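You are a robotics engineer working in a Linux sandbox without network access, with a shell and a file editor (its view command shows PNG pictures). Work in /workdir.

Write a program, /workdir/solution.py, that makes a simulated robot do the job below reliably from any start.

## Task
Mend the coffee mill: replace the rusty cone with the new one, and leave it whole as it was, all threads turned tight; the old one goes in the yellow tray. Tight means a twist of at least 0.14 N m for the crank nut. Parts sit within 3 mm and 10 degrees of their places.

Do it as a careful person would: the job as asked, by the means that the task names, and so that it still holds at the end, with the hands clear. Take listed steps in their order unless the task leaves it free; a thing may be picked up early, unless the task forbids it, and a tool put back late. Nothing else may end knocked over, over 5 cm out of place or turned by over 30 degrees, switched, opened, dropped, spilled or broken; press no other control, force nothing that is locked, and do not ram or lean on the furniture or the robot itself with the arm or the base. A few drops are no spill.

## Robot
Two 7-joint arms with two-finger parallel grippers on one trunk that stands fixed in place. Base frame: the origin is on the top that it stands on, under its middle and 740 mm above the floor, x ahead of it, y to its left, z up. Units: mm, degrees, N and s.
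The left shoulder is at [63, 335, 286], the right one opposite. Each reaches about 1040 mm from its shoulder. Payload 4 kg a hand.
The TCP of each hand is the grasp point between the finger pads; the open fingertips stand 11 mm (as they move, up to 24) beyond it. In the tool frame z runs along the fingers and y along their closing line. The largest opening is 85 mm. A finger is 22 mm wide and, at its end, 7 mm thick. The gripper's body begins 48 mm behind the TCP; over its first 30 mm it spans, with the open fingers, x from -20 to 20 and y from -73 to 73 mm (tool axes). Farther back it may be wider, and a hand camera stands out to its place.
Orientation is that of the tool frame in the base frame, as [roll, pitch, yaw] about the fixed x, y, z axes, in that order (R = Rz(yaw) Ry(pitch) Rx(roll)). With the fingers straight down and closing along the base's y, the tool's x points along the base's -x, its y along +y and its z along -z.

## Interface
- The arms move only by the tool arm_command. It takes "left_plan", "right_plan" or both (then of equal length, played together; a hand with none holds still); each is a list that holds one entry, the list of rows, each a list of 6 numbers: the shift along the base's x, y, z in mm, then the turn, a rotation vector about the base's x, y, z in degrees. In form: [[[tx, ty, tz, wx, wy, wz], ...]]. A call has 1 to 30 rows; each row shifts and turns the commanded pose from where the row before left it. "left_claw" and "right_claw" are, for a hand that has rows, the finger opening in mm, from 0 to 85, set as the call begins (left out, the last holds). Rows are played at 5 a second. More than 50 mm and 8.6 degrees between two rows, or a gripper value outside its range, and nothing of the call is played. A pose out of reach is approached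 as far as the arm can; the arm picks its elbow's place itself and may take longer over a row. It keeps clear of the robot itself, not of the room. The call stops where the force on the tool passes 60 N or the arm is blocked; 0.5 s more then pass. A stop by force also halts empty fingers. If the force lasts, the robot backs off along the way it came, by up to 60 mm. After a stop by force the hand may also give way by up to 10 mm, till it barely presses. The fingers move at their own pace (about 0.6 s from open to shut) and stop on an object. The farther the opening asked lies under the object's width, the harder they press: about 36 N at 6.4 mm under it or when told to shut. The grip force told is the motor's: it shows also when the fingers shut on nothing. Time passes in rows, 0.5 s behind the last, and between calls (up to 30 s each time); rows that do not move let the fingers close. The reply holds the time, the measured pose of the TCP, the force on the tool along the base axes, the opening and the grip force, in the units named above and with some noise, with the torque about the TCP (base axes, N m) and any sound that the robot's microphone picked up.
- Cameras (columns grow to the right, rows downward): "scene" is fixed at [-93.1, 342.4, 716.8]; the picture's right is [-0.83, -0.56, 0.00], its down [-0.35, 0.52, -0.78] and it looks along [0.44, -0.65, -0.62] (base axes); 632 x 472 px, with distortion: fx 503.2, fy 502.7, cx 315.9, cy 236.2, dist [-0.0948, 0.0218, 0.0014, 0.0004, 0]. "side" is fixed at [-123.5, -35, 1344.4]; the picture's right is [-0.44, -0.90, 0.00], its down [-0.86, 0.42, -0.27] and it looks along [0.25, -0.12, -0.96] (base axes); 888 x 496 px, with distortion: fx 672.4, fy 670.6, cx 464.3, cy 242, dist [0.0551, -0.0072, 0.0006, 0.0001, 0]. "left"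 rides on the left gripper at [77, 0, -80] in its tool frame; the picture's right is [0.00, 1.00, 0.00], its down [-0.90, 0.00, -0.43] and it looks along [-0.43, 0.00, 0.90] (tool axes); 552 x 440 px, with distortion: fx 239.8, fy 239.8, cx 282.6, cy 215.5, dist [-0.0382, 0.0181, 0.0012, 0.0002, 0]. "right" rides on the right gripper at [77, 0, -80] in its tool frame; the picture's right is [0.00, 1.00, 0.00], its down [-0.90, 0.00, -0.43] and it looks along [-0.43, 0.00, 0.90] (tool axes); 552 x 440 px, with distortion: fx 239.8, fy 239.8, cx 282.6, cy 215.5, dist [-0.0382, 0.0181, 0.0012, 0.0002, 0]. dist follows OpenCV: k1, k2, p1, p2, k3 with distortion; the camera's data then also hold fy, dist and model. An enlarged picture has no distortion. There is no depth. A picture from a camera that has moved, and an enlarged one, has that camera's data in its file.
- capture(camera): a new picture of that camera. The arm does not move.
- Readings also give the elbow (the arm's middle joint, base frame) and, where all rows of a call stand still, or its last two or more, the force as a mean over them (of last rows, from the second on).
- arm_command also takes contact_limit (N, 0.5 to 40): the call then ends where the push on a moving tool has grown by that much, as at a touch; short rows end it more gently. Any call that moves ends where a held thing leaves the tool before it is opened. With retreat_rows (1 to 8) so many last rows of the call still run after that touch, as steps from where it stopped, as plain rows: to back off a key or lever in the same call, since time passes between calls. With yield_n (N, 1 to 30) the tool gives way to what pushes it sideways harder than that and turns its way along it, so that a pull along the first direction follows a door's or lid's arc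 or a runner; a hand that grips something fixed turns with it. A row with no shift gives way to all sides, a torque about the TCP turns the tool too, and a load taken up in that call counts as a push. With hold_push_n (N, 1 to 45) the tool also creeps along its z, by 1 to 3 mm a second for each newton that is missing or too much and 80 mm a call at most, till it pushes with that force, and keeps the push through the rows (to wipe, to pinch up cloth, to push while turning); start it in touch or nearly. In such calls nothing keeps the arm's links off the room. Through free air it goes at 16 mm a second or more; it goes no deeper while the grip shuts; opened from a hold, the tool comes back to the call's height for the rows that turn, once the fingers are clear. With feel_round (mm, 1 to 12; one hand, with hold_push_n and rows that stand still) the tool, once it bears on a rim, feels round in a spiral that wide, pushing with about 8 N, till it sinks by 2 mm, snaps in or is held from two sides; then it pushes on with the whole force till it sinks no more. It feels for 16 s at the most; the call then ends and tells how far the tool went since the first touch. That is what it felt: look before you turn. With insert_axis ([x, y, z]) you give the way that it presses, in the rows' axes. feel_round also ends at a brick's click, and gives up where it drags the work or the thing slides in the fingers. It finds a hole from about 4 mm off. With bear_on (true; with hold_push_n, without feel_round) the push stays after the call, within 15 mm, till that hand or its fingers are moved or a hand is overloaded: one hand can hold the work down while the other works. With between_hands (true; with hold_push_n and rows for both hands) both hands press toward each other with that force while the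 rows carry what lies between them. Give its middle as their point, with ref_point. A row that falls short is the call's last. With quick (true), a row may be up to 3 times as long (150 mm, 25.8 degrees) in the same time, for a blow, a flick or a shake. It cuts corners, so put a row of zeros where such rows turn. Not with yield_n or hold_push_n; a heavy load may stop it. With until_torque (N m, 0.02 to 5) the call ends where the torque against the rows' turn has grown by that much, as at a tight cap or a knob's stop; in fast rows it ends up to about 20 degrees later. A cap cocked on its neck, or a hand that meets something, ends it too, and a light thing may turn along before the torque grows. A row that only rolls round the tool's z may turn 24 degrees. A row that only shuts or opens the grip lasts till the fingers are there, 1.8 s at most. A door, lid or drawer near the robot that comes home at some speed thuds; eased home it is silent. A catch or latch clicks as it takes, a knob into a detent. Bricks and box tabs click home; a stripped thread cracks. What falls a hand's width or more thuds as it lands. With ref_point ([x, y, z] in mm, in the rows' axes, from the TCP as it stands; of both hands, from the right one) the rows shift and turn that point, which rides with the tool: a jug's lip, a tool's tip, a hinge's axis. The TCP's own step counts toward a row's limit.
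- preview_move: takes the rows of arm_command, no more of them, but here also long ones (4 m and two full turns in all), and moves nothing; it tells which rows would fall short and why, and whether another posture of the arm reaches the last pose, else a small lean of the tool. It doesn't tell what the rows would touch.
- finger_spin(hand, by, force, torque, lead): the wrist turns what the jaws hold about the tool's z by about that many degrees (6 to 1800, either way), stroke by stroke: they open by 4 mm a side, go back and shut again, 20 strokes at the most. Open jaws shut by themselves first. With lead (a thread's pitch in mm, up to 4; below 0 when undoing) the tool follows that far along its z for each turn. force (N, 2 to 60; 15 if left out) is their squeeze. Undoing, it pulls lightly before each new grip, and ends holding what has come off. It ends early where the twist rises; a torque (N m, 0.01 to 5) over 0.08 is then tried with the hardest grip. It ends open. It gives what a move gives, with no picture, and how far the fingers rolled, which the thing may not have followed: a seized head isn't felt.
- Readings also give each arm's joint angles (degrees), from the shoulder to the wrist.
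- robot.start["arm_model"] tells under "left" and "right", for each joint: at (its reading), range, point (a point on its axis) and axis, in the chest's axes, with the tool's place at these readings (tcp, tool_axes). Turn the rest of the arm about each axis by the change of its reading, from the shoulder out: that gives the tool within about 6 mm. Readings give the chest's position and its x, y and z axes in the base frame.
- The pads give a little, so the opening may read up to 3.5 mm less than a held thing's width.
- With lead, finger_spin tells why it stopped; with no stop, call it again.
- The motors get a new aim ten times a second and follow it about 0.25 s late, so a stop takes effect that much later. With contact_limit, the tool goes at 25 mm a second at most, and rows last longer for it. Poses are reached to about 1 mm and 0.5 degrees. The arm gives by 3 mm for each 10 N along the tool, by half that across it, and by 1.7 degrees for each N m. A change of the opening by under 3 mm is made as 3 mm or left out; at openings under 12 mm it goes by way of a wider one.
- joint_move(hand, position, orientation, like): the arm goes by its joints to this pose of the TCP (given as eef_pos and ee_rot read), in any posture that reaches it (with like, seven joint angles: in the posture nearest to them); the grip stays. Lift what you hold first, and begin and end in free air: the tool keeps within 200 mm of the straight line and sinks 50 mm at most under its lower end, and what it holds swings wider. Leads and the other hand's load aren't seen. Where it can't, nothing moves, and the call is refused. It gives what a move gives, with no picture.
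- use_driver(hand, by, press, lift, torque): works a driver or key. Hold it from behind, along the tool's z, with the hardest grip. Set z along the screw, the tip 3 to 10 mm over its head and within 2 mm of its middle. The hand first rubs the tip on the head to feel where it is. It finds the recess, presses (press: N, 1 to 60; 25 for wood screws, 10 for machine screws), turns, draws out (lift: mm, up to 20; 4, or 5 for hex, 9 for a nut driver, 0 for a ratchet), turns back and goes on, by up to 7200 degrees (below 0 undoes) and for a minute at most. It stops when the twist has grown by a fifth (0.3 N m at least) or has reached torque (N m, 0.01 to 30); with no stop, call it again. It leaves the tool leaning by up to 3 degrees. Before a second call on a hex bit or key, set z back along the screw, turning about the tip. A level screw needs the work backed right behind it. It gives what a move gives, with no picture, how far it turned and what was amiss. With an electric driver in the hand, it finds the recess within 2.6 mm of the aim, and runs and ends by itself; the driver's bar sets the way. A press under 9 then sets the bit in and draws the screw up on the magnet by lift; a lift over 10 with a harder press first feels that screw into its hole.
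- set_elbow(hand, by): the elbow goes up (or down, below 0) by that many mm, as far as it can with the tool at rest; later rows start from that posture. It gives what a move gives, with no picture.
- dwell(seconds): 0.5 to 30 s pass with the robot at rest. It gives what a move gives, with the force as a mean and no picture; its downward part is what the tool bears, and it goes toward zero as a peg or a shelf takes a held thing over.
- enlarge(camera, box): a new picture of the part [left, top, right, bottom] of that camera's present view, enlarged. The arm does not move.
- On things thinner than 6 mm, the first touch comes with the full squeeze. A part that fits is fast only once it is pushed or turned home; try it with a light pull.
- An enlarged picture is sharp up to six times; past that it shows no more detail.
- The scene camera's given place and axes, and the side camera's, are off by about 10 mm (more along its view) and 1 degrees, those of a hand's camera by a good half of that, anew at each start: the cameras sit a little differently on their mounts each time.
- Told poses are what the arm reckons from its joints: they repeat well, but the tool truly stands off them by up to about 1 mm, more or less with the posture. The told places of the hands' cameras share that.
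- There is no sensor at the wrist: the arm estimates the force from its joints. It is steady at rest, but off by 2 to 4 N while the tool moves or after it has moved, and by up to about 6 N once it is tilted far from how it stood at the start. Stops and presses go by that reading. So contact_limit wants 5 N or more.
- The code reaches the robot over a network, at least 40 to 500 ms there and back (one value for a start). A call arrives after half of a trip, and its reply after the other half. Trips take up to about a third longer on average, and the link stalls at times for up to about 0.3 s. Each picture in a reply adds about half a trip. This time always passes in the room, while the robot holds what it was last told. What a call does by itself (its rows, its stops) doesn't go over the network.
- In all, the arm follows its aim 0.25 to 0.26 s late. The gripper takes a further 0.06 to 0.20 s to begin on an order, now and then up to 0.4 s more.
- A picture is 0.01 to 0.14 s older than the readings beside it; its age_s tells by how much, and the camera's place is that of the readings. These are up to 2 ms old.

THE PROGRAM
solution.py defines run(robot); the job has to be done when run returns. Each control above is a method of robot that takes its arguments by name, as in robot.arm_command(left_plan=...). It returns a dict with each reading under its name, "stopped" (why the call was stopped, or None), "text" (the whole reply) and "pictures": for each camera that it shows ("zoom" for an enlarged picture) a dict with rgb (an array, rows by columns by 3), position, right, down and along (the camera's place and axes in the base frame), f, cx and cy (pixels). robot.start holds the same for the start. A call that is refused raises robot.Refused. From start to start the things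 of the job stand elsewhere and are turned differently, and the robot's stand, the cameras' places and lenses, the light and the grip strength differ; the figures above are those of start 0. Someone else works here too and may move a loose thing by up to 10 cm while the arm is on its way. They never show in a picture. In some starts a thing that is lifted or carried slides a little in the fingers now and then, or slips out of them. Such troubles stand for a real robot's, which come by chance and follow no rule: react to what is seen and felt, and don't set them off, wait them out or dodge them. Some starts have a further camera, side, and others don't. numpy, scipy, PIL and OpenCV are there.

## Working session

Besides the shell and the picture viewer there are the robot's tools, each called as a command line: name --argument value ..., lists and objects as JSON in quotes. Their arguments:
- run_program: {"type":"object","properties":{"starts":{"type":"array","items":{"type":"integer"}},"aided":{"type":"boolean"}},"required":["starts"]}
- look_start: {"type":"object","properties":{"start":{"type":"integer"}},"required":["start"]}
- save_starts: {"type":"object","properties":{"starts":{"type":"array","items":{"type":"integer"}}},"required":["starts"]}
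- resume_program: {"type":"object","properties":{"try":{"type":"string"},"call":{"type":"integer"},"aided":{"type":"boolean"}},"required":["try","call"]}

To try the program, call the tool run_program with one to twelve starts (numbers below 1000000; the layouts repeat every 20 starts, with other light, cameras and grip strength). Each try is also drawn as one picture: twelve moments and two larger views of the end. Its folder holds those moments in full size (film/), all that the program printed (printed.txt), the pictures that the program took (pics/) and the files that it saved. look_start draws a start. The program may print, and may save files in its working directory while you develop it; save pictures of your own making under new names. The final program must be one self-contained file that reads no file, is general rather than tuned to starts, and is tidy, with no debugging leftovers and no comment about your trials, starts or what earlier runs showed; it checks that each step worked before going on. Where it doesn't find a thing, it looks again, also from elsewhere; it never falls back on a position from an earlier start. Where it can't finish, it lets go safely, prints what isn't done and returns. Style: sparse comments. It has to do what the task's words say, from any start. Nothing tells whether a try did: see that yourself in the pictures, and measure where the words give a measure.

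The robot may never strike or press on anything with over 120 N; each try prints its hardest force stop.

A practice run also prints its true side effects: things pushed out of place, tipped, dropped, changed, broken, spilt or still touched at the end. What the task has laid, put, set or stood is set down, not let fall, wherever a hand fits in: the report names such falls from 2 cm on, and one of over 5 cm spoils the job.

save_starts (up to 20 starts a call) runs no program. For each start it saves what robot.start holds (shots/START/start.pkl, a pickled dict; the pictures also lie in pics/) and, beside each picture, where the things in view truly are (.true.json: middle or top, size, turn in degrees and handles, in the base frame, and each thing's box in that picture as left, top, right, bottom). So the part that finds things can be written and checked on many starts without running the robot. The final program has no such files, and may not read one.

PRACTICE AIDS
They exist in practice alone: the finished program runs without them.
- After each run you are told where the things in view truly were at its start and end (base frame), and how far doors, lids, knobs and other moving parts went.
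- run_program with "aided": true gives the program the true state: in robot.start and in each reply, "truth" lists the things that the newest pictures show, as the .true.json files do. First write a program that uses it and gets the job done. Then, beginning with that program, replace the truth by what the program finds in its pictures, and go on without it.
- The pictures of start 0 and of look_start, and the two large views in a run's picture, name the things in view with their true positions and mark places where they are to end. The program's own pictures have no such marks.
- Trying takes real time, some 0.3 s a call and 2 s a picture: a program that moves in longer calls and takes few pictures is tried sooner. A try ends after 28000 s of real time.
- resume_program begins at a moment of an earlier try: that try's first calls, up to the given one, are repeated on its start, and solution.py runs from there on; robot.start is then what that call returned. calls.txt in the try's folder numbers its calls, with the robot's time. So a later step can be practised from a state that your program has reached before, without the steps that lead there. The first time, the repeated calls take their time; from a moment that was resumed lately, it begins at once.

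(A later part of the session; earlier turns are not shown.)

```bash
cd /workdir; sed -n 120,135p src/b_models.py; cat src/c_wfind.py src/d_room.py src/d_sgrasp.py
```

```text
def pads(opening):
    tip, face = fingertip(opening), 0.5085 * opening
    rubber = [(11.1, tip - 36.3)] + [(6.9 + 4.2 * np.cos(a), tip - 4.2 + 4.2 * np.sin(a)) for a in np.arange(4) * np.pi / 6]
    return Shape([block(11.1, 2.6, tip - 37, tip - 2.6, 0, k * (face + 4.1)) for k in SIDES],
                 smooth=[np.array([(j * x, k * (face + y), z) for x, z in rubber for j in SIDES for y in (0, 1.5)])
                         for k in SIDES],
                 blind=[block(13, 8, tip - 67, tip - 37.5, 0, k * (face + 12)) for k in SIDES])


@lru_cache(maxsize=None)
def gripper(opening):
    """The room that the fingers and the palm take up, in the tool's frame."""
    tip, face = fingertip(opening), opening / 2
    links = [(11.3, [(face, tip), (face + 7.3, tip), (face + 13.5, tip - 9), (face + 15, tip - 37), (face, tip - 37)]),


# ---------------------------------------------------------------- finding a part that lies any way up

RANDOM = np.random.default_rng(1)


@lru_cache(maxsize=None)
def sketches(shape):
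    """For each direction of the compass, points of the edges that show from there, and their directions."""
    drawn = []
    for eye in shape.middle + 250 * COMPASS.data:
        points, along, _, _ = shape.outline(eye, shape.radius / 16)
        shown = np.flatnonzero(~shape.hides(points, eye))
        shown = shown[np.linspace(0, len(shown) - 1, 64).astype(int)]
        drawn.append([points[shown], along[shown]])
    return np.array(drawn)


class Sight:
    """A view, made ready for rating many poses of a part that lies among known things."""

    def __init__(self, view, part, known, hidden, explained):
        self.view, self.part = view, part
        self.mask = np.float32((view.coloured(part) & ~bare_table(view, hidden) & ~hidden) * (1 - 0.6 * explained))
        pixels = grid(*(np.arange(1, n, 3) for n in view.size[::-1]))[:, ::-1]
        rays = view.ray(pixels)
        depth = view.eye[2] / np.maximum(-rays[:, 2], 0.05)
        for shape, T in known:
            on = np.flatnonzero(view.pick(view.stencil([apply(T, shape.bulk)]), view.eye + 100 * rays))
            depth[on] = np.minimum(depth[on], shape.first_hit(apply(inverse(T), view.eye), rays[on] @ T[:3, :3]))
        depth = np.float32(depth).reshape(-1, len(range(1, view.size[0], 3)))
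        self.depth = cv2.resize(depth, view.size, interpolation=cv2.INTER_NEAREST) * ~hidden

    def look_up(self, points):
        """The pixel of each point, and whether it is in plain view."""
        pixels = self.view.project(points).round().astype(int)
        u, v = np.moveaxis(pixels.clip(0, self.view.size - 1), -1, 0)
        return (v, u), self.view.covers(pixels) & ((points - self.view.eye) @ self.view.pose[:3, 2] < self.depth[v, u] + 3)

    def tint(self, poses):
        at, shown = self.look_up(swept(poses, self.part.tinted))
        return ((self.mask[at] * shown).sum(1) + 0.3) / (shown.sum(1) + 1)

    def rate(self, poses, blur):
        """How well the picture bears out each pose; `blur` is in mm."""
        view, shape = self.view, self.part.shape
        field = view.field(blur * view.scale(poses[:, :3, 3].mean(0)))
        eyes = np.einsum("nji,nj->ni", poses[:, :3, :3], view.eye - poses[:, :3, 3]) - shape.middle
        points, along = np.moveaxis(sketches(shape)[COMPASS.query(unit(eyes))[1]], 1, 0)
        world = swept(poses, points)
        du, dv = np.moveaxis(unit(view.project(swept(poses, points + along)) - view.project(world)), -1, 0)
        at, shown = self.look_up(world)
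        met = (field[at] * np.stack([dv * dv - du * du, -2 * du * dv], -1)).sum(-1)
        edges = (met * shown).sum(1) / (0.6 * shown.sum(1) + 0.4 * shown.shape[1])
        return edges * np.minimum(0.2 + self.tint(poses), 0.9)

    def guesses(self, room, centre, n=10000, rounds=15):
        """Poses that put the part on pixels of its colour: at rest on the table, or any way up before a known thing."""
        part, view, found = self.part, self.view, []
        v, u = 2 * np.indices(self.mask[::2, ::2].shape).reshape(2, -1)
        points = view.eye + view.ray(np.c_[u, v]) * self.depth[v, u, None]
        weight = self.mask[v, u] ** 2 * np.where(room.height[room.index(points)] > 15, 0.1, 1)
        weight = weight / (1 + (np.linalg.norm((points - centre)[:, :2], axis=1) / 140) ** 4) + 1e-9
        for chosen in RANDOM.choice(len(weight), (rounds, n), p=weight / weight.sum()):
            rays = view.ray(np.c_[u[chosen], v[chosen]])
            depth = self.depth[v[chosen], u[chosen]] - RANDOM.uniform(4, 45, n)
            poses = np.array(part.rests)[RANDOM.integers(len(part.rests), size=n)]
            poses[:, :3, :3] = turn(Z * RANDOM.uniform(0, 360, (n, 1))) @ poses[:, :3, :3]
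            odd = RANDOM.random(n) < 0.5
            poses[odd, :3, :3] = turn(RANDOM.normal(size=(odd.sum(), 3)) * (110 if part.round else 25)) @ poses[odd, :3, :3]
            anchors = swept(poses, part.tinted[RANDOM.integers(len(part.tinted), size=(n, 1))])[:, 0]
            depth[~odd] = ((anchors[:, 2] - view.eye[2]) / rays[:, 2])[~odd]
            poses[:, :3, 3] += view.eye + rays * depth[:, None] - anchors
            found.append(poses[self.tint(poses) > 0.35])
        return np.vstack(found)


class Hunt:
    """The sights of one part that lies somewhere in the room."""

    def __init__(self, part, room, known):
        self.part, self.room, self.known = part, room, known
        self.sights, self.seeds = [], np.zeros((0, 4, 4))

    def rate(self, poses, blur):
        """How well the sights bear out each pose, and less where the part cannot lie."""
        if len(poses) > 1500:
            return np.concatenate([self.rate(half, blur) for half in np.array_split(poses, 2)])
        points = swept(poses, self.part.points[::len(self.part.points) // 24])
        sunk = (clearance(points, self.known, 0) < -2).mean(1)
        taken = (self.room.height[self.room.index(points)] > 15).mean(1)
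        chance = np.exp(-5 * sunk - 0.4 * taken) * np.where(poses[:, 2, 2] > 0.95, 1, 0.94)
        return np.mean([sight.rate(poses, blur) for sight in self.sights], 0) * chance

    def distinct(self, poses, scores, count):
        """The best poses, leaving out those that are nearly the same as a better one."""
        poses = poses[np.argsort(-scores)[:3000]]
        marks = swept(poses, self.part.shape.middle + np.array([-12 * Z, 12 * Z, (0 if self.part.round else 30) * X]))
        left, kept = np.ones(len(poses), bool), []
        while left.any() and len(kept) < count:
            kept.append(left.argmax())
            left &= np.linalg.norm(marks - marks[kept[-1]], axis=2).max(1) > 6
        return poses[kept]

    def climb(self, seeds, spreads, n=60):
        """Improve each seed by trying poses near it, within ever smaller spreads in mm."""
        middle, extent = self.part.tinted.mean(0), np.ptp(self.part.hull, axis=0)
        for spread in spreads:
            poses = np.repeat(seeds, n, 0)
            size = spread * RANDOM.uniform(0.2, 1, (len(poses), 1)) * (np.arange(len(poses)) % n > 0)[:, None]
            steps = RANDOM.normal(size=(3, len(poses), 3)) * size
            anchors = swept(poses, middle[None])[:, 0]
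            anchors += 0.6 * steps[0] + 1.5 * steps[1][:, :1] * unit(anchors - self.sights[-1].view.eye)
            poses[:, :3, :3] = poses[:, :3, :3] @ turn(steps[2] * 200 / np.sqrt(extent @ extent - extent ** 2))
            poses[:, :3, 3] = anchors - poses[:, :3, :3] @ middle
            poses[:, 2, 3] -= swept(poses, self.part.hull)[..., 2].min(1).clip(max=0)
            scores = self.rate(poses, max(0.5 * spread, 0.5)).reshape(-1, n)
            seeds = poses.reshape(-1, n, 4, 4)[np.arange(len(seeds)), scores.argmax(1)]
        return self.distinct(seeds, scores.max(1), len(seeds))

    def add(self, sight, centre, hints):
        """Take in one more sight. Gives how well two sights bear out the likeliest pose, and that pose."""
        self.sights.append(sight)
        guesses = np.vstack([sight.guesses(self.room, centre), self.seeds, hints])
        seeds = [self.climb(self.distinct(guesses, self.rate(guesses, blur), 40), blur * np.array([2, 2, 1.5, 1.5]))[:10]
                 for blur in ((0.9, 1.6) if self.part.round else (1.4, 2.5))]
        self.seeds = self.climb(np.vstack(seeds), (2, 1.5, 1.5, 1, 1))
        views, shape = [sight.view for sight in self.sights], self.part.shape
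        fits = np.array([fit(views, shape, T, (2, 2, 2, 5, 5, 5), 1.5, self.known, pivot=shape.middle)
                         for T in self.seeds[:5]])
        shares = np.array([[agreement([view], shape, T, self.known)[0] for T in fits] for view in views])
        shares = np.sort([np.zeros(len(fits)), *shares], 0)[-2]
        scores = self.rate(fits, 0.75)
        best = np.argmax(shares + scores)
        return shares[best] + scores[best] * (len(views) > 1), fits[best]


# ---------------------------------------------------------------- free space

HOME = 275.0  # an arm swings freely with its wrist this near to its base


def table_colour(view):
    plain = cv2.blur(np.linalg.norm(view.layers - cv2.blur(view.layers, (7, 7)), axis=2), (7, 7)) < view.faint / 2
    points = grid(np.arange(120, 420, 5), np.arange(-250, 250, 5), [0])
    u, v = view.project(points[view.pick(plain, points)]).round().astype(int).T
    return np.median(view.layers[v, u], 0)


def plain_pixels(view, slack=1.0):
    """The pixels that are about as even and of about the same colour as the table."""
    zoom = max(view.f / 240, 1.0)
    soft = cv2.GaussianBlur(view.layers, (0, 0), 0.8 * zoom) - view.white
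    gx, gy = (cv2.Sobel(soft, cv2.CV_32F, i, 1 - i) * zoom / 8 for i in (1, 0))
    even = np.sqrt((gx * gx + gy * gy).sum(2)) < 0.03 * slack
    return even & (np.hypot(soft[..., 1], soft[..., 2]) < 0.045 * slack ** 2) & (np.abs(soft[..., 0]) < 0.9 * slack)


def bare_table(view, hidden):
    """The pixels that show nothing but the table top."""
    opened = ndimage.binary_opening(plain_pixels(view) & ~hidden, iterations=round(2 * max(view.f / 240, 1.0)))
    labels, _ = ndimage.label(opened)
    areas = np.bincount(labels.ravel())
    areas[0] = 0
    return (areas > 0.25 * areas.max())[labels]


class Room:
    """For each cell of the table, a height above which the pictures have shown it to be free."""
    STEP, LEVELS, UNSEEN = 6.0, (0, 15, 30, 50, 75, 100, 140, 200), 290.0
    CORNER, CELLS = np.array([-240.0, -780.0]), (190, 260)

    def __init__(self, homes):
        self.cells = grid(*(c + self.STEP * np.arange(n) for c, n in zip(self.CORNER, self.CELLS)), [0])
        self.height = np.full(self.CELLS, self.UNSEEN)
        self.home = np.any([self.disc(centre, HOME + 110) for centre in homes], 0)
        self.update()

    def disc(self, centre, radius):
        return np.linalg.norm(self.cells[:, :2] - centre[:2], axis=1).reshape(self.CELLS) < radius

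    def update(self):
        self.tall, self.wide = (ndimage.grey_dilation(self.height, size=size) for size in (2, 7))
        self.outside = ndimage.distance_transform_edt(~self.filled(self.home | (self.height == 0))) * self.STEP
        self.inland = ndimage.distance_transform_edt(self.filled(self.height == 0)) * self.STEP

    def filled(self, cells):
        """The convex hull of these cells."""
        hull = np.zeros(self.CELLS, np.uint8)
        if cells.any():
            cv2.fillConvexPoly(hull, cv2.convexHull(cv2.findNonZero(np.uint8(cells))), 1)
        return hull > 0

    def carve(self, view, free):
        for z in self.LEVELS:
            seen = view.pick(free, self.cells + Z * z).reshape(self.CELLS)
            self.height[seen] = np.minimum(self.height[seen], z)
        self.update()

    def block(self, centre, radius, height):
        inside = self.disc(centre, radius)
        self.height[inside] = np.maximum(self.height[inside], height)
        self.update()

    def index(self, points):
        cell = ((points[..., :2] - self.CORNER) / self.STEP).round().astype(int).clip(0, np.subtract(self.CELLS, 1))
        return cell[..., 0], cell[..., 1]

    def skyline(self, known):
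        """The heights, with those of the known things."""
        height = np.zeros(self.CELLS, np.float32)
        for points in sorted((p for item in known for p in pieces(*item)), key=lambda p: p[:, 2].max()):
            cv2.fillConvexPoly(height, cv2.convexHull(np.int32(np.c_[self.index(points)[::-1]])), points[:, 2].max())
        return np.maximum(height, self.height)

    def gaps(self, known):
        """How far each cell lies from anything but bare table."""
        return ndimage.distance_transform_edt(self.skyline(known) <= 0) * self.STEP

    def arch(self, poses, points, known, margin):
        """The poses, raised in one arch just so far that the points clear everything by the margin."""
        roof = ndimage.grey_dilation(self.skyline(known), size=2 * round(margin / self.STEP) + 1).clip(20) + margin
        world = swept(poses, points)
        z = poses[:, 2, 3] + (roof[self.index(world)] - world[..., 2]).max(1).clip(0)
        arched = poses.copy()
        arched[:, 2, 3] = np.minimum(np.maximum.accumulate(z), np.maximum.accumulate(z[::-1])[::-1])
        return arched

    def trespass(self, poses, points):
        """For each pose, how far the points go out to where a wall may be."""
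        return self.outside[self.index(swept(poses, points))].max(1)

    def crowding(self, poses, points):
        """For each pose, a cost for the points that come into or near space not known to be free."""
        world = swept(poses, points)
        cell, z = self.index(world), world[..., 2]
        touch = (z < self.tall[cell] - 0.5).sum(1)
        near = ((z < self.wide[cell] + 10) & (self.wide[cell] > 0)).sum(1)
        return 12 * (touch > 0) + 4 * touch + np.sqrt(near) + 2 * self.outside[cell].max(1)


# ---------------------------------------------------------------- grasps

INFEASIBLE, STEEPEST = 1000.0, np.cos(np.radians(62))

# `way` is the tool's pose and `middle` the point between the pads, both in the part's frame.
# `kind` is the number of the pinch, the tilt about its closing line, and the side that the camera is on.
Grasp = namedtuple("Grasp", "kind way middle width opening plain")


def plain_grasp(part, yaw):
    middle, half, axis, _ = PINCHES[part.shape][0]
    width, kind = 2 * half[axis], (0, 0, 0 if part.round else yaw)
    return Grasp(kind, backed(tool(middle, yaw), fingertip(width) - 7), np.array(middle), width, round(width + 15), True)


def squeeze(poses, points, known):
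    """For each pose, a cost for how near the points come to the table and to the known things."""
    world = swept(poses, points)
    gap = clearance(world, known, 10).min(1)
    return np.where((gap < 0.7) | (world[..., 2].min(1) < 1.1), INFEASIBLE, (10 - gap) ** 2 / 9)


@lru_cache(maxsize=None)
def families(part):
    """All grasps of a part. Those of a family differ only in where the pads lie: (grasp, ways, costs)."""
    found, offsets = [], grid((0, -4, 4, -8, 8, -11, 11), [0], (7, 5.5, 4, 2.5, 1, -1.5, 10))
    for number, (middle, half, axis, demerit) in enumerate(PINCHES[part.shape]):
        width, tip = 2 * half[axis], fingertip(2 * half[axis])
        patch = grid(*[np.linspace(-h, h, 7) if i != axis else [0] for i, h in enumerate(half)])
        for tilt in range(0, 360, 10):
            R = turn((90 * Z, 0 * Z, 90 * X)[axis]) @ tool(middle, 0, tilt)[:3, :3]
            ways = np.array([frame(middle + R @ (offset - Z * tip), R) for offset in offsets])
            x, _, z = np.moveaxis(patch @ R - offsets[:, None], 2, 0)
            bite = np.minimum(11 - np.abs(x), -z).max(1)
            clash = clearance(swept(ways, finger_points(round(width + 3), 3)), [(part.shape, np.eye(4))], 1).min(1) < 0.3
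            costs = demerit + np.abs(offsets[:, 0]) / 3 + np.abs(offsets[:, 2] - 7) / 2 + 1.5 * (7 - bite).clip(0)
            fine = (bite > 2.8) & ~clash
            turned = [standing(yaw=a) @ ways for a in range(0, 360, 15)] if part.round else [ways, ways @ standing(yaw=180)]
            for side, each in enumerate(turned if fine.any() else []):
                kind = number, tilt, 0 if part.round else side
                found.append((Grasp(kind, None, np.array(middle), width, 0, number == tilt == 0), each[fine], costs[fine]))
    return found


def loose_grasps(part, known):
    """The best grasp of each family for a part that lies among the known things, with its cost."""
    found = []
    for grasp, ways, costs in families(part):
        if (part.pose @ ways[0])[2, 2] < -STEEPEST:
            openings = round(grasp.width + 15), round(grasp.width + 8)
            total = np.array([costs + 2 * i + squeeze(part.pose @ ways, finger_points(opening, 7), known)
                              for i, opening in enumerate(openings)])
            i, j = np.unravel_index(total.argmin(), total.shape)
            if total[i, j] < INFEASIBLE:
                grasp = grasp._replace(way=ways[j], opening=openings[i], plain=grasp.plain and costs[j] < 1.6)
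                again = sum(10 + 10 * (kind[1] == grasp.kind[1]) for kind, leaning in part.tried
                            if kind[0] == grasp.kind[0] and abs(leaning - lean(part.pose)) < 15)
                found.append((total[i, j] + again, grasp))
    return found


@lru_cache(maxsize=None)
def outcomes(part):
    """For each direction of the compass that may point down: the weight's height at rest, and a cost for the lean."""
    leans = np.degrees(np.arccos((part.ends @ part.ends[-1]).clip(-1, 1)))
    costs = 50 * (leans > 10) + leans / 1.5
    return (((part.hull - part.weight) @ part.ends.T).max(0),
            np.array([costs[near].mean() for near in COMPASS.query_ball_point(COMPASS.data, 0.2)]))


def releases(part, grasp, care):
    """Ways to let go over a level top, with the hand steep or flat: (cost, pose). `care` weighs how upright the part ends."""
    held, opening = inverse(grasp.way), round(grasp.width + 8)
    downs = np.vstack([-(held @ inverse(part.rest))[:3, 2], COMPASS.data[COMPASS.data[:, 2] > STEEPEST]])
    level = np.max([(apply(held, part.hull) @ downs.T).max(0), (finger_points(opening, 7) @ downs.T).max(0) + 1.2,
                    (palm_points(opening, 40) @ downs.T).max(0) + 12], 0)
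    own = downs @ held[:3, :3]
    height, outcome = (each[COMPASS.query(own)[1]] for each in outcomes(part))
    fall = level - downs @ apply(held, part.weight) - height
    tilt = np.degrees(np.arccos(downs[:, 2].clip(-1, 1)))
    cost = tilt / 8 + fall + (fall - 12).clip(0) ** 2 + care * (outcome + 32 * (2 * downs[:, 1]).clip(-1, 1) ** 2)
    cost += 8 * (np.arange(len(downs)) > 0)
    found = []
    for i in {np.where((tilt < limit) & (downs[:, 0] > -0.73), cost, np.inf).argmin() for limit in (15, 40, 62)}:
        T = part.lying(own[i])
        T[2, 3] = level[i] - downs[i] @ held[:3, 3]
        found.append((cost[i], shifted(T, -apply(T, part.shape.middle) * [1, 1, 0])))
    return found
```

```bash
cd /workdir; cat src/e_arm.py; cat hook.py hook_drop.py
```

```text
# ---------------------------------------------------------------- the arms

WRIST, UPPER_ARM, FOREARM = 309.5, 420.8, 314.4


class Hindered(Exception):
    """A step did not go as planned, and may be tried again."""


class Dropped(Exception):
    """A part has left the fingers; the arguments are the arm and the part."""


class Unfinished(Exception):
    """The job cannot go on."""


class Beyond(Unfinished):
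    """A thing is out of sight or out of the fingers' reach."""


def rows_of(poses):
    return np.array([np.r_[B[:3, 3] - A[:3, 3], rotvec(B @ inverse(A))] for A, B in zip(poses, poses[1:])])


def paced(poses, pace=45.0):
    """One pose for each row along these poses, at most `pace` mm apart, with a gentle start and end."""
    rows = rows_of(poses)
    effort = np.max([np.linalg.norm(rows[:, :3], axis=1) / pace, np.linalg.norm(rows[:, 3:], axis=1) / 8.4], 0)
    marks = np.r_[0, np.cumsum(effort + 1e-6)]
    n = int(1.58 * marks[-1]) + 1
    at = np.interp(marks[-1] * (1 - np.cos(np.arange(1, n) * np.pi / n)) / 2, marks, np.arange(len(marks)))
    steps = [(poses[int(i)], rows[int(i)] * (i % 1)) for i in at]
    return [frame(T[:3, 3] + step[:3], turn(step[3:]) @ T[:3, :3]) for T, step in steps] + [poses[-1]]


class Arm:
    def __init__(self, robot, readings, name):
        self.robot, self.readings, self.name = robot, readings, name
        joints = robot.start["arm_model"][name]["point"]
        self.shoulder = np.add(readings["chest position"], (*joints[0][:2], joints[1][2]))
        self.side = np.sign(self.shoulder[1])
        self.lens = robot.start["pictures"][name]
        self.mount, self.white, self.pad_sights = CAMERA, 0.0, []
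        self.aim = self.pose
        self.part = self.grasp = self.held = self.easy = None
        self.balks = 0

    def read(self, what):
        return np.array(self.readings[f"{self.name}_{what}"], float)

    @property
    def pose(self):
        return frame(self.read("eef_pos"), Rotation.from_euler("xyz", self.read("ee_rot"), degrees=True).as_matrix())

    @property
    def opening(self):
        return float(self.read("grip_width"))

    def call(self, control, **arguments):
        reply = getattr(self.robot, control)(**arguments)
        self.readings.update({key: value for key, value in reply.items() if key != "pictures"})
        if "hand" in arguments:
            self.aim = self.pose
        return reply

    # moving

    def play(self, poses, claw=None, **options):
        """Follow the poses, one to a row. Tells why the arm stopped short, if it did."""
        if claw is not None:
            options[f"{self.name}_claw"] = float(claw)
        for i in range(0, len(poses), 30):
            chunk = poses[i:i + 30]
            reply = self.call("arm_command", **{f"{self.name}_plan": [rows_of([self.aim, *chunk]).tolist()]}, **options)
            stop = reply["stopped"] or ("out of reach" if "out of reach" in reply["text"] else None)
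            self.aim = self.pose if stop or "hold_push_n" in options else chunk[-1]
            if self.part and (self.opening < self.grasp.width - 6 or "left the tool" in (stop or "")):
                part, self.part = self.part, None
                part.pose = standing(*(self.pose @ self.held)[:2, 3])
                raise Dropped(self, part)
            if stop:
                return stop
        return None

    def follow(self, poses, claw=None, **options):
        stop = self.play(poses, claw, **options)
        if stop:
            raise Hindered(f"the {self.name} arm stopped: {stop}")

    def line(self, goal, pace=45.0, claw=None):
        self.follow(paced([self.aim, goal], pace), claw)

    def settle(self, goal):
        """Go to the goal as exactly as the arm's steps of a millimetre allow."""
        self.line(goal)
        for _ in range(2):
            error = (goal - self.pose)[:3, 3]
            if np.abs(error).max() > 0.7:
                self.aim = shifted(goal, -error.round())
                self.follow([goal])

    def feel(self, goal, limit, **options):
        """Go slowly towards the goal. Tells whether something was in the way."""
        n = int(apart(self.aim, goal) / 4) + 1
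        step = (goal[:3, 3] - self.aim[:3, 3]) / n
        poses = [frame(self.aim[:3, 3] + i * step, goal[:3, :3]) for i in range(1, n + 1)]
        return self.play(poses, contact_limit=limit, **options) is not None

    def grip(self, opening):
        self.play([self.aim], opening)

    def release(self, opening):
        self.part = None
        self.grip(opening)

    def polar(self, T):
        """A pose as the wrist's distance and bearing, the TCP's height, and the tool's lean and roll."""
        wrist = apply(T, (0, 0, -WRIST)) - self.shoulder
        R = turn(-Z * bearing(wrist)) @ T[:3, :3]
        tip = between(-Z, R[:, 2])
        return np.array([np.hypot(*wrist[:2]), bearing(wrist), T[2, 3], *tip[:2], bearing((turn(-tip) @ R)[:, 0])])

    def from_polar(self, out, azimuth, z, tip_x, tip_y, roll):
        R = turn(Z * azimuth) @ turn((tip_x, tip_y, 0)) @ tool((0, 0, 0), roll)[:3, :3]
        return frame((*(self.shoulder + out * heading(azimuth) + WRIST * R[:, 2])[:2], z), R)

    def stance(self):
        """The present pose in polar form, with the roll counted the way that the wrist has really turned."""
        here = self.polar(self.aim)
        if abs(here[5]) > 130 and here[5] * self.read("joint angles")[6] * self.side > 0:
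            here[5] -= 360 * np.sign(here[5])
        return here

    def swing(self, goal, bulge=0.0):
        """A way round the arm's own base, on which the wrist keeps clear of the end of its roll."""
        a, b = self.stance(), self.polar(goal)
        n = int((apart(self.aim, goal) + 2 * abs(bulge) + 2 * np.abs(b - a)[[1, 3, 4, 5]].sum()) / 12) + 2
        return np.array([self.from_polar(*(a + t * (b - a) + np.eye(6)[0] * bulge * np.sin(np.pi * t)))
                         for t in np.linspace(0, 1, n)])

    def reaches(self, poses):
        marks = [self.aim, *poses[::-1][::len(poses) // 25 + 1][::-1]]
        return "every row is in reach" in self.robot.preview_move(**{f"{self.name}_plan": [rows_of(marks).tolist()]})["text"]

    def raise_elbow(self):
        wrist, elbow = apply(self.pose, (0, 0, -WRIST)) - self.shoulder, self.read("elbow") - self.shoulder
        if abs(elbow @ heading(bearing(wrist) + 90)) > 120:
            self.call("set_elbow", hand=self.name, by=200)

    def unwind(self):
        """Rise by any way that is left, and go back by the joints to a posture in which the arm moves freely."""
        self.call("set_elbow", hand=self.name, by=200)
        inward = unit((self.shoulder - self.aim[:3, 3]) * [1, 1, 0])
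        ways = [paced([self.aim, raised(shifted(self.aim, aside), 380)], 20) for aside in (0, 120 * X, 120 * inward)]
        self.play(next((way for way in ways if self.reaches(way)), ways[0]), contact_limit=20)
        if self.pose[2, 3] > 260:
            position, orientation, joints = self.easy
            with suppress(self.robot.Refused):
                self.call("joint_move", hand=self.name, position=position, orientation=orientation, like=joints)

    def strain(self, poses):
        """How hard each pose is for the arm: 0 in the middle of its range, 1 at its ends."""
        def angle(a, b):
            return np.degrees(np.arccos(np.clip((unit(a) * unit(b)).sum(-1), -1, 1)))

        along = poses[:, :3, 2]
        wrist = poses[:, :3, 3] - WRIST * along - self.shoulder
        out, far = np.linalg.norm(wrist[:, :2], axis=1), np.linalg.norm(wrist, axis=1)
        pitch = np.arctan2(wrist[:, 2], out) - np.arccos(np.clip(
            (far ** 2 + FOREARM ** 2 - UPPER_ARM ** 2) / (2 * far * FOREARM), -1, 1))
        outward = unit(wrist * [1, 1, 0])
        forearm = outward * np.cos(pitch)[:, None] + Z * np.sin(pitch)[:, None]
        hinge, bend = np.cross(forearm, along), angle(forearm, along)
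        return np.max([(far - 480) / 235, (440 - far) / 175, (340 - out) / 130, (bend - 70) / 42, (60 - bend) / 45,
                       angle(hinge, np.cross(Z, outward)) / 70, angle(hinge, -poses[:, :3, 1]) / 122,
                       (angle(outward, heading(30 * self.side)) - 90) / 28], 0)

    def links(self):
        joints = [self.shoulder * [1, 1, 0], self.shoulder, self.read("elbow"), apply(self.pose, (0, 0, -WRIST)),
                  apply(self.pose, (0, 0, -60))]
        ball = lathe([(38, -45), (60, 0), (38, 45)], n=8)
        return [np.vstack([ball + a, ball + b]) for a, b in zip(joints, joints[1:])]

    # looking

    def enlarge(self, box):
        return self.robot.enlarge(camera=self.name, box=[int(round(b)) for b in box])["pictures"]["zoom"]

    def closeup(self, points, margin):
        """An enlarged picture of these points of the tool's frame, with a margin in mm."""
        local = apply(inverse(self.mount), points)
        depth = np.maximum(local[:, 2:], 20)
        pixels = local[:, :2] / depth * self.lens["f"] + [self.lens["cx"], self.lens["cy"]]
        size = np.array(self.lens["rgb"].shape[1::-1])
        low, high = pixels.min(0).clip(0, size), pixels.max(0).clip(0, size)
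        half = np.clip((((high - low) / 2 + margin * self.lens["f"] / depth.mean()) / size).max(), 1 / 11, 0.5) * size
        middle = ((low + high) / 2).clip(half, size - half)
        return self.enlarge([*(middle - half), *(middle + half)])

    def view(self, picture):
        return View(picture, self.pose @ self.mount, [(gripper(round(self.opening)), self.pose)], self.white)

    def see(self, points, margin=8.0):
        return self.view(self.closeup(apply(inverse(self.pose), points), margin))

    def see_all(self, sharp=False):
        height, width = self.lens["rgb"].shape[:2]
        picture = self.enlarge([0, 0, width, height])
        if sharp:
            corners = grid([0, width / 2], [0, 0.4 * height])
            picture = stitch([self.enlarge([u, v, u + width / 2, v + height / 2]) for u, v in corners], picture)
        return self.view(picture)

    def calibrate(self):
        """Find the camera's place on the hand from the look of the finger pads."""
        self.grip(85)
        shape = pads(self.opening)
        self.mount = CAMERA
        view = View(self.closeup(np.vstack(shape.pieces[0]), 14), CAMERA)
        shifts = grid(span(13, 1.5), span(13, 1.5), span(24, 3))
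        self.mount = CAMERA @ frame(shifts[scan(view, shape, np.eye(4), -shifts @ CAMERA[:3, :3].T, 1.2).argmax()])
        sights = [(View(self.closeup(plate, 7), self.mount), shape, (), np.eye(4)) for plate in shape.pieces[0]]
        self.grip(30)
        shape = pads(self.opening)
        sights.append((View(self.closeup(np.vstack(shape.pieces[0]), 7), self.mount), shape, (), np.eye(4)))
        self.grip(85)
        self.mount = self.mount @ adjust(sights, np.eye(4), (0,) * 6, 2.5, mount_spread=(3, 3, 5, 0.5, 0.5, 0.5))[1]
        self.pad_sights = sights
        return np.mean([agreement([view], shape, np.eye(4))[0] for view, shape, _, _ in sights]) > 0.42


# ---- dev hooks
import resource as _rs, pickle as _pk, time as _tm, traceback as _tb
_REC=[]; _TR={}; _J=[None]; _LOG=open('trace.txt','w'); _N=[0]; _print=print
_NAMES={'mill':'coffee mill','tray':'scrap','crank':'mill crank'}
def _t(): return _J[0].arms[0].readings['time'] if _J[0] else 0
def _log(*a): _print(f'#{_N[0]} t={_t():.0f}',*a,file=_LOG,flush=True)
def print(*a):
    if not a[0].startswith('Looking'): _print(f'#{_N[0]} t={_t():.0f}',*a)
    _log('>>',*a)
def _ps(T): return 'None' if T is None else f"({T[0,3]:.1f},{T[1,3]:.1f},{T[2,3]:.1f} y{bearing(T[:,0]):.1f} l{lean(T):.1f})"
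def _tru(th):
    t=_TR.get(_NAMES.get(th.name,th.name)); return '' if not t else f"TRUE {t.get('centre',t.get('top'))} y{t['yaw']} t{t.get('tilt')}"
class _R:
    def __init__(s,r): s.r=r; s.start=r.start; s.Refused=r.Refused
    def __getattr__(s,n):
        def f(**k):
            r=getattr(s.r,n)(**k); _N[0]+=1
            for t in r.get('truth') or []: _TR[t['name']]=t
            ex=[l for l in r['text'].split('\n') if not l.startswith(('left_','right_','time','chest','right joints','left joints'))]
            if n=='preview_move':
                if 'every row is in reach' not in r['text']: _log('  preview',r['text'][:300])
            elif n!='enlarge':
                h=k.get('hand') or ('left' if 'left_plan' in k else 'right')
                _log('  ',n,h,{a:(len(b[0]) if 'plan' in a else b) for a,b in k.items() if a!='hand'},r[h+'_eef_pos'],r[h+'_ee_rot'],'F',r[h+'_wrist_force'],'M',r[h+'_moment'][2],'w',r[h+'_grip_width'],'el',r[h+'_elbow'],'q7',r[h+'_joint angles'][6],r['stopped'] or '',[l[:200] for l in ex if 'heard' in l or 'reach' in l or n=='finger_spin'])
            return r
        return f
def _keep(tag,view,items):
    _REC.append(dict(tag=f'{_N[0]} {tag}',jpg=cv2.imencode('.png',view.rgb)[1],f=view.f,cx=view.centre[0],cy=view.centre[1],pose=view.pose,white=view.white,tool=view.screens[0][1] if view.screens else None,w=_W[0],items=items,
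        world={t.name:t.pose for t in _J[0].things},truth=dict(_TR),mounted=[p.name for p in _J[0].mounted]))
_V=[None]; _W=[0]
def _wrap(cls,name,after):
    old=getattr(cls,name)
    def f(self,*a,**k):
        pre=a[0].held if name=='check_hold' else None
        r=old(self,*a,**k); after(self,r,pre,*a,**k); return r
    setattr(cls,name,f)
def _view(s,r,_,p): _V[0]=r; _W[0]=s.opening
_wrap(Arm,'view',_view)
_wrap(Arm,'see_all',lambda s,r,_,**k:_keep('all',r,[]))
def _ex(s,r,_,arm,th,T,*a,**k):
    _log('examine',th.name,f'q={r[0]:.2f}',f'col={colour_share(_V[0],th,r[1],s.screens(th,r[1])):.2f}',_ps(r[1]),'from',_ps(T),_tru(th)); _keep(f'{th.name} {r[0]:.2f}',_V[0],[(th.name,r[1])])
_wrap(Job,'examine',_ex)
def _ch(s,r,pre,arm):
    d=arm.held@inverse(pre); g=arm.grasp.middle
    _log('hold',arm.part.name,f'ok={r} q={agreement([_V[0]],arm.part.shape,arm.pose@arm.held)[0]:.2f} shift',(apply(arm.held,g)-apply(pre,g)).round(2),'turn',rotvec(d).round(1),_ps(arm.pose@arm.held),_tru(arm.part)); _keep(f'hold {r}',_V[0],[(arm.part.name,arm.pose@arm.held)])
_wrap(Job,'check_hold',_ch)
_wrap(Job,'plan',lambda s,r,_,p,h=None:_log("plan",p.name,_ps(p.pose),r.arm.name,'kind',r.grasp.kind,'at',apply(inverse(r.grasp.way),r.grasp.middle).round(1),'w',r.grasp.width,r.grasp.opening,'picktilt',round(180-lean(p.pose@r.grasp.way)),r.target,_ps(r.pose),'puttilt',round(180-lean(r.pose@r.grasp.way))))
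def _add(s,r,_,sight,*a): _log('hunt',s.part.name,f'{r[0]:.2f}',_rs.getrusage(0).ru_maxrss>>10,_ps(r[1]),apply(r[1],s.part.shape.middle).round(1),_tru(s.part)); _REC[-1]['items']=[(s.part.name,r[1])]; _REC[-1]['tag']+=f' hunt {r[0]:.2f}'
_wrap(Hunt,'add',_add)
_ola=Job.look_again
def _la(s,arm,th):
    try: _ola(s,arm,th)
    finally:
        if th.views: _log('relook',th.name,np.round(agreement([_V[0]],th.shape,th.pose,s.screens(th,th.pose)),2),_ps(th.pose),_tru(th)); _keep('relook',_V[0],[(th.name,th.pose)])
Job.look_again=_la
def _nut(s,r,_): _log('nut',round(r,2),_tru(s.nut)); _keep(f'nut {r:.2f}',_V[0],[('crank nut',s.nut.pose)])
_wrap(Job,'reach_for_nut',_nut)
def _cal(s,r,_): D=inverse(CAMERA)@s.mount; _log('cal',s.name,r,D[:3,3].round(2),rotvec(D).round(2),[round(agreement([v],sh,np.eye(4))[0],2) for v,sh,_,_ in s.pad_sights])
_wrap(Arm,'calibrate',_cal)
_wrap(Job,'study_mill',lambda s,r,_:(_cal(s.arm,0,0),_log('mill',_ps(s.mill.pose),'crank',_ps(s.crank.seat))))
_wrap(Job,'__init__',lambda s,r,_,robot:_J.__setitem__(0,s))
_run=run
def run(robot):
    t0=_tm.time(); c0=_tm.process_time()
    try: _run(_R(robot))
    except Exception: _print(_tb.format_exc()[-1500:])
    finally:
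        _pk.dump(dict(rec=_REC,height=_J[0].room.height),open('rec.pkl','wb')); _print('real',round(_tm.time()-t0),'MB',_rs.getrusage(0).ru_maxrss>>10,'cpu',round(_tm.process_time()-c0))

# ---- dev: let a part go mid-carry, to practise the recovery
import os as _os, re as _re
_S=int(_re.search(r'start(\d+)',_os.getcwd()).group(1))
_rng=np.random.default_rng(_S)
_LIFTS=[('crank nut',1),('crank',1),('bridge bar',1),('rusty cone',1),('new cone',1),('bridge bar',2),('crank',2),('crank nut',2)]
_DROPS={_LIFTS[i]:_rng.uniform(35,160) for i in {_S%8,(_S+3+(_S//8)%3)%8}}
_G={'left':None}
_olift=Job.lift
def _lift(s,arm,part,grasp):
    key=(part.name,1 if part in s.mounted or part in (s.new,s.rusty) else 2 if s.due() is part and grasp.plain else 0)
    _G['left']=_DROPS.pop(key,None); _olift(s,arm,part,grasp)
Job.lift=_lift
_oplay=Arm.play
def _play(s,poses,claw=None,**o):
    if s.part and _G['left'] is not None:
        d=np.cumsum([apart(a,b) for a,b in zip([s.aim,*poses],poses)])
        if d[-1]>_G['left'] and 'contact_limit' not in o:
            i=int(np.searchsorted(d,_G['left']))+1; _G['left']=None
            _oplay(s,poses[:i],claw,**o); _log('FORCED DROP',s.part.name,_ps(s.pose@s.held)); part,s.part=s.part,None
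            _oplay(s,[s.aim],s.grasp.width+12); s.part=part
            return _oplay(s,[s.aim],0)
        _G['left']-=d[-1]
    return _oplay(s,poses,claw,**o)
Arm.play=_play
```

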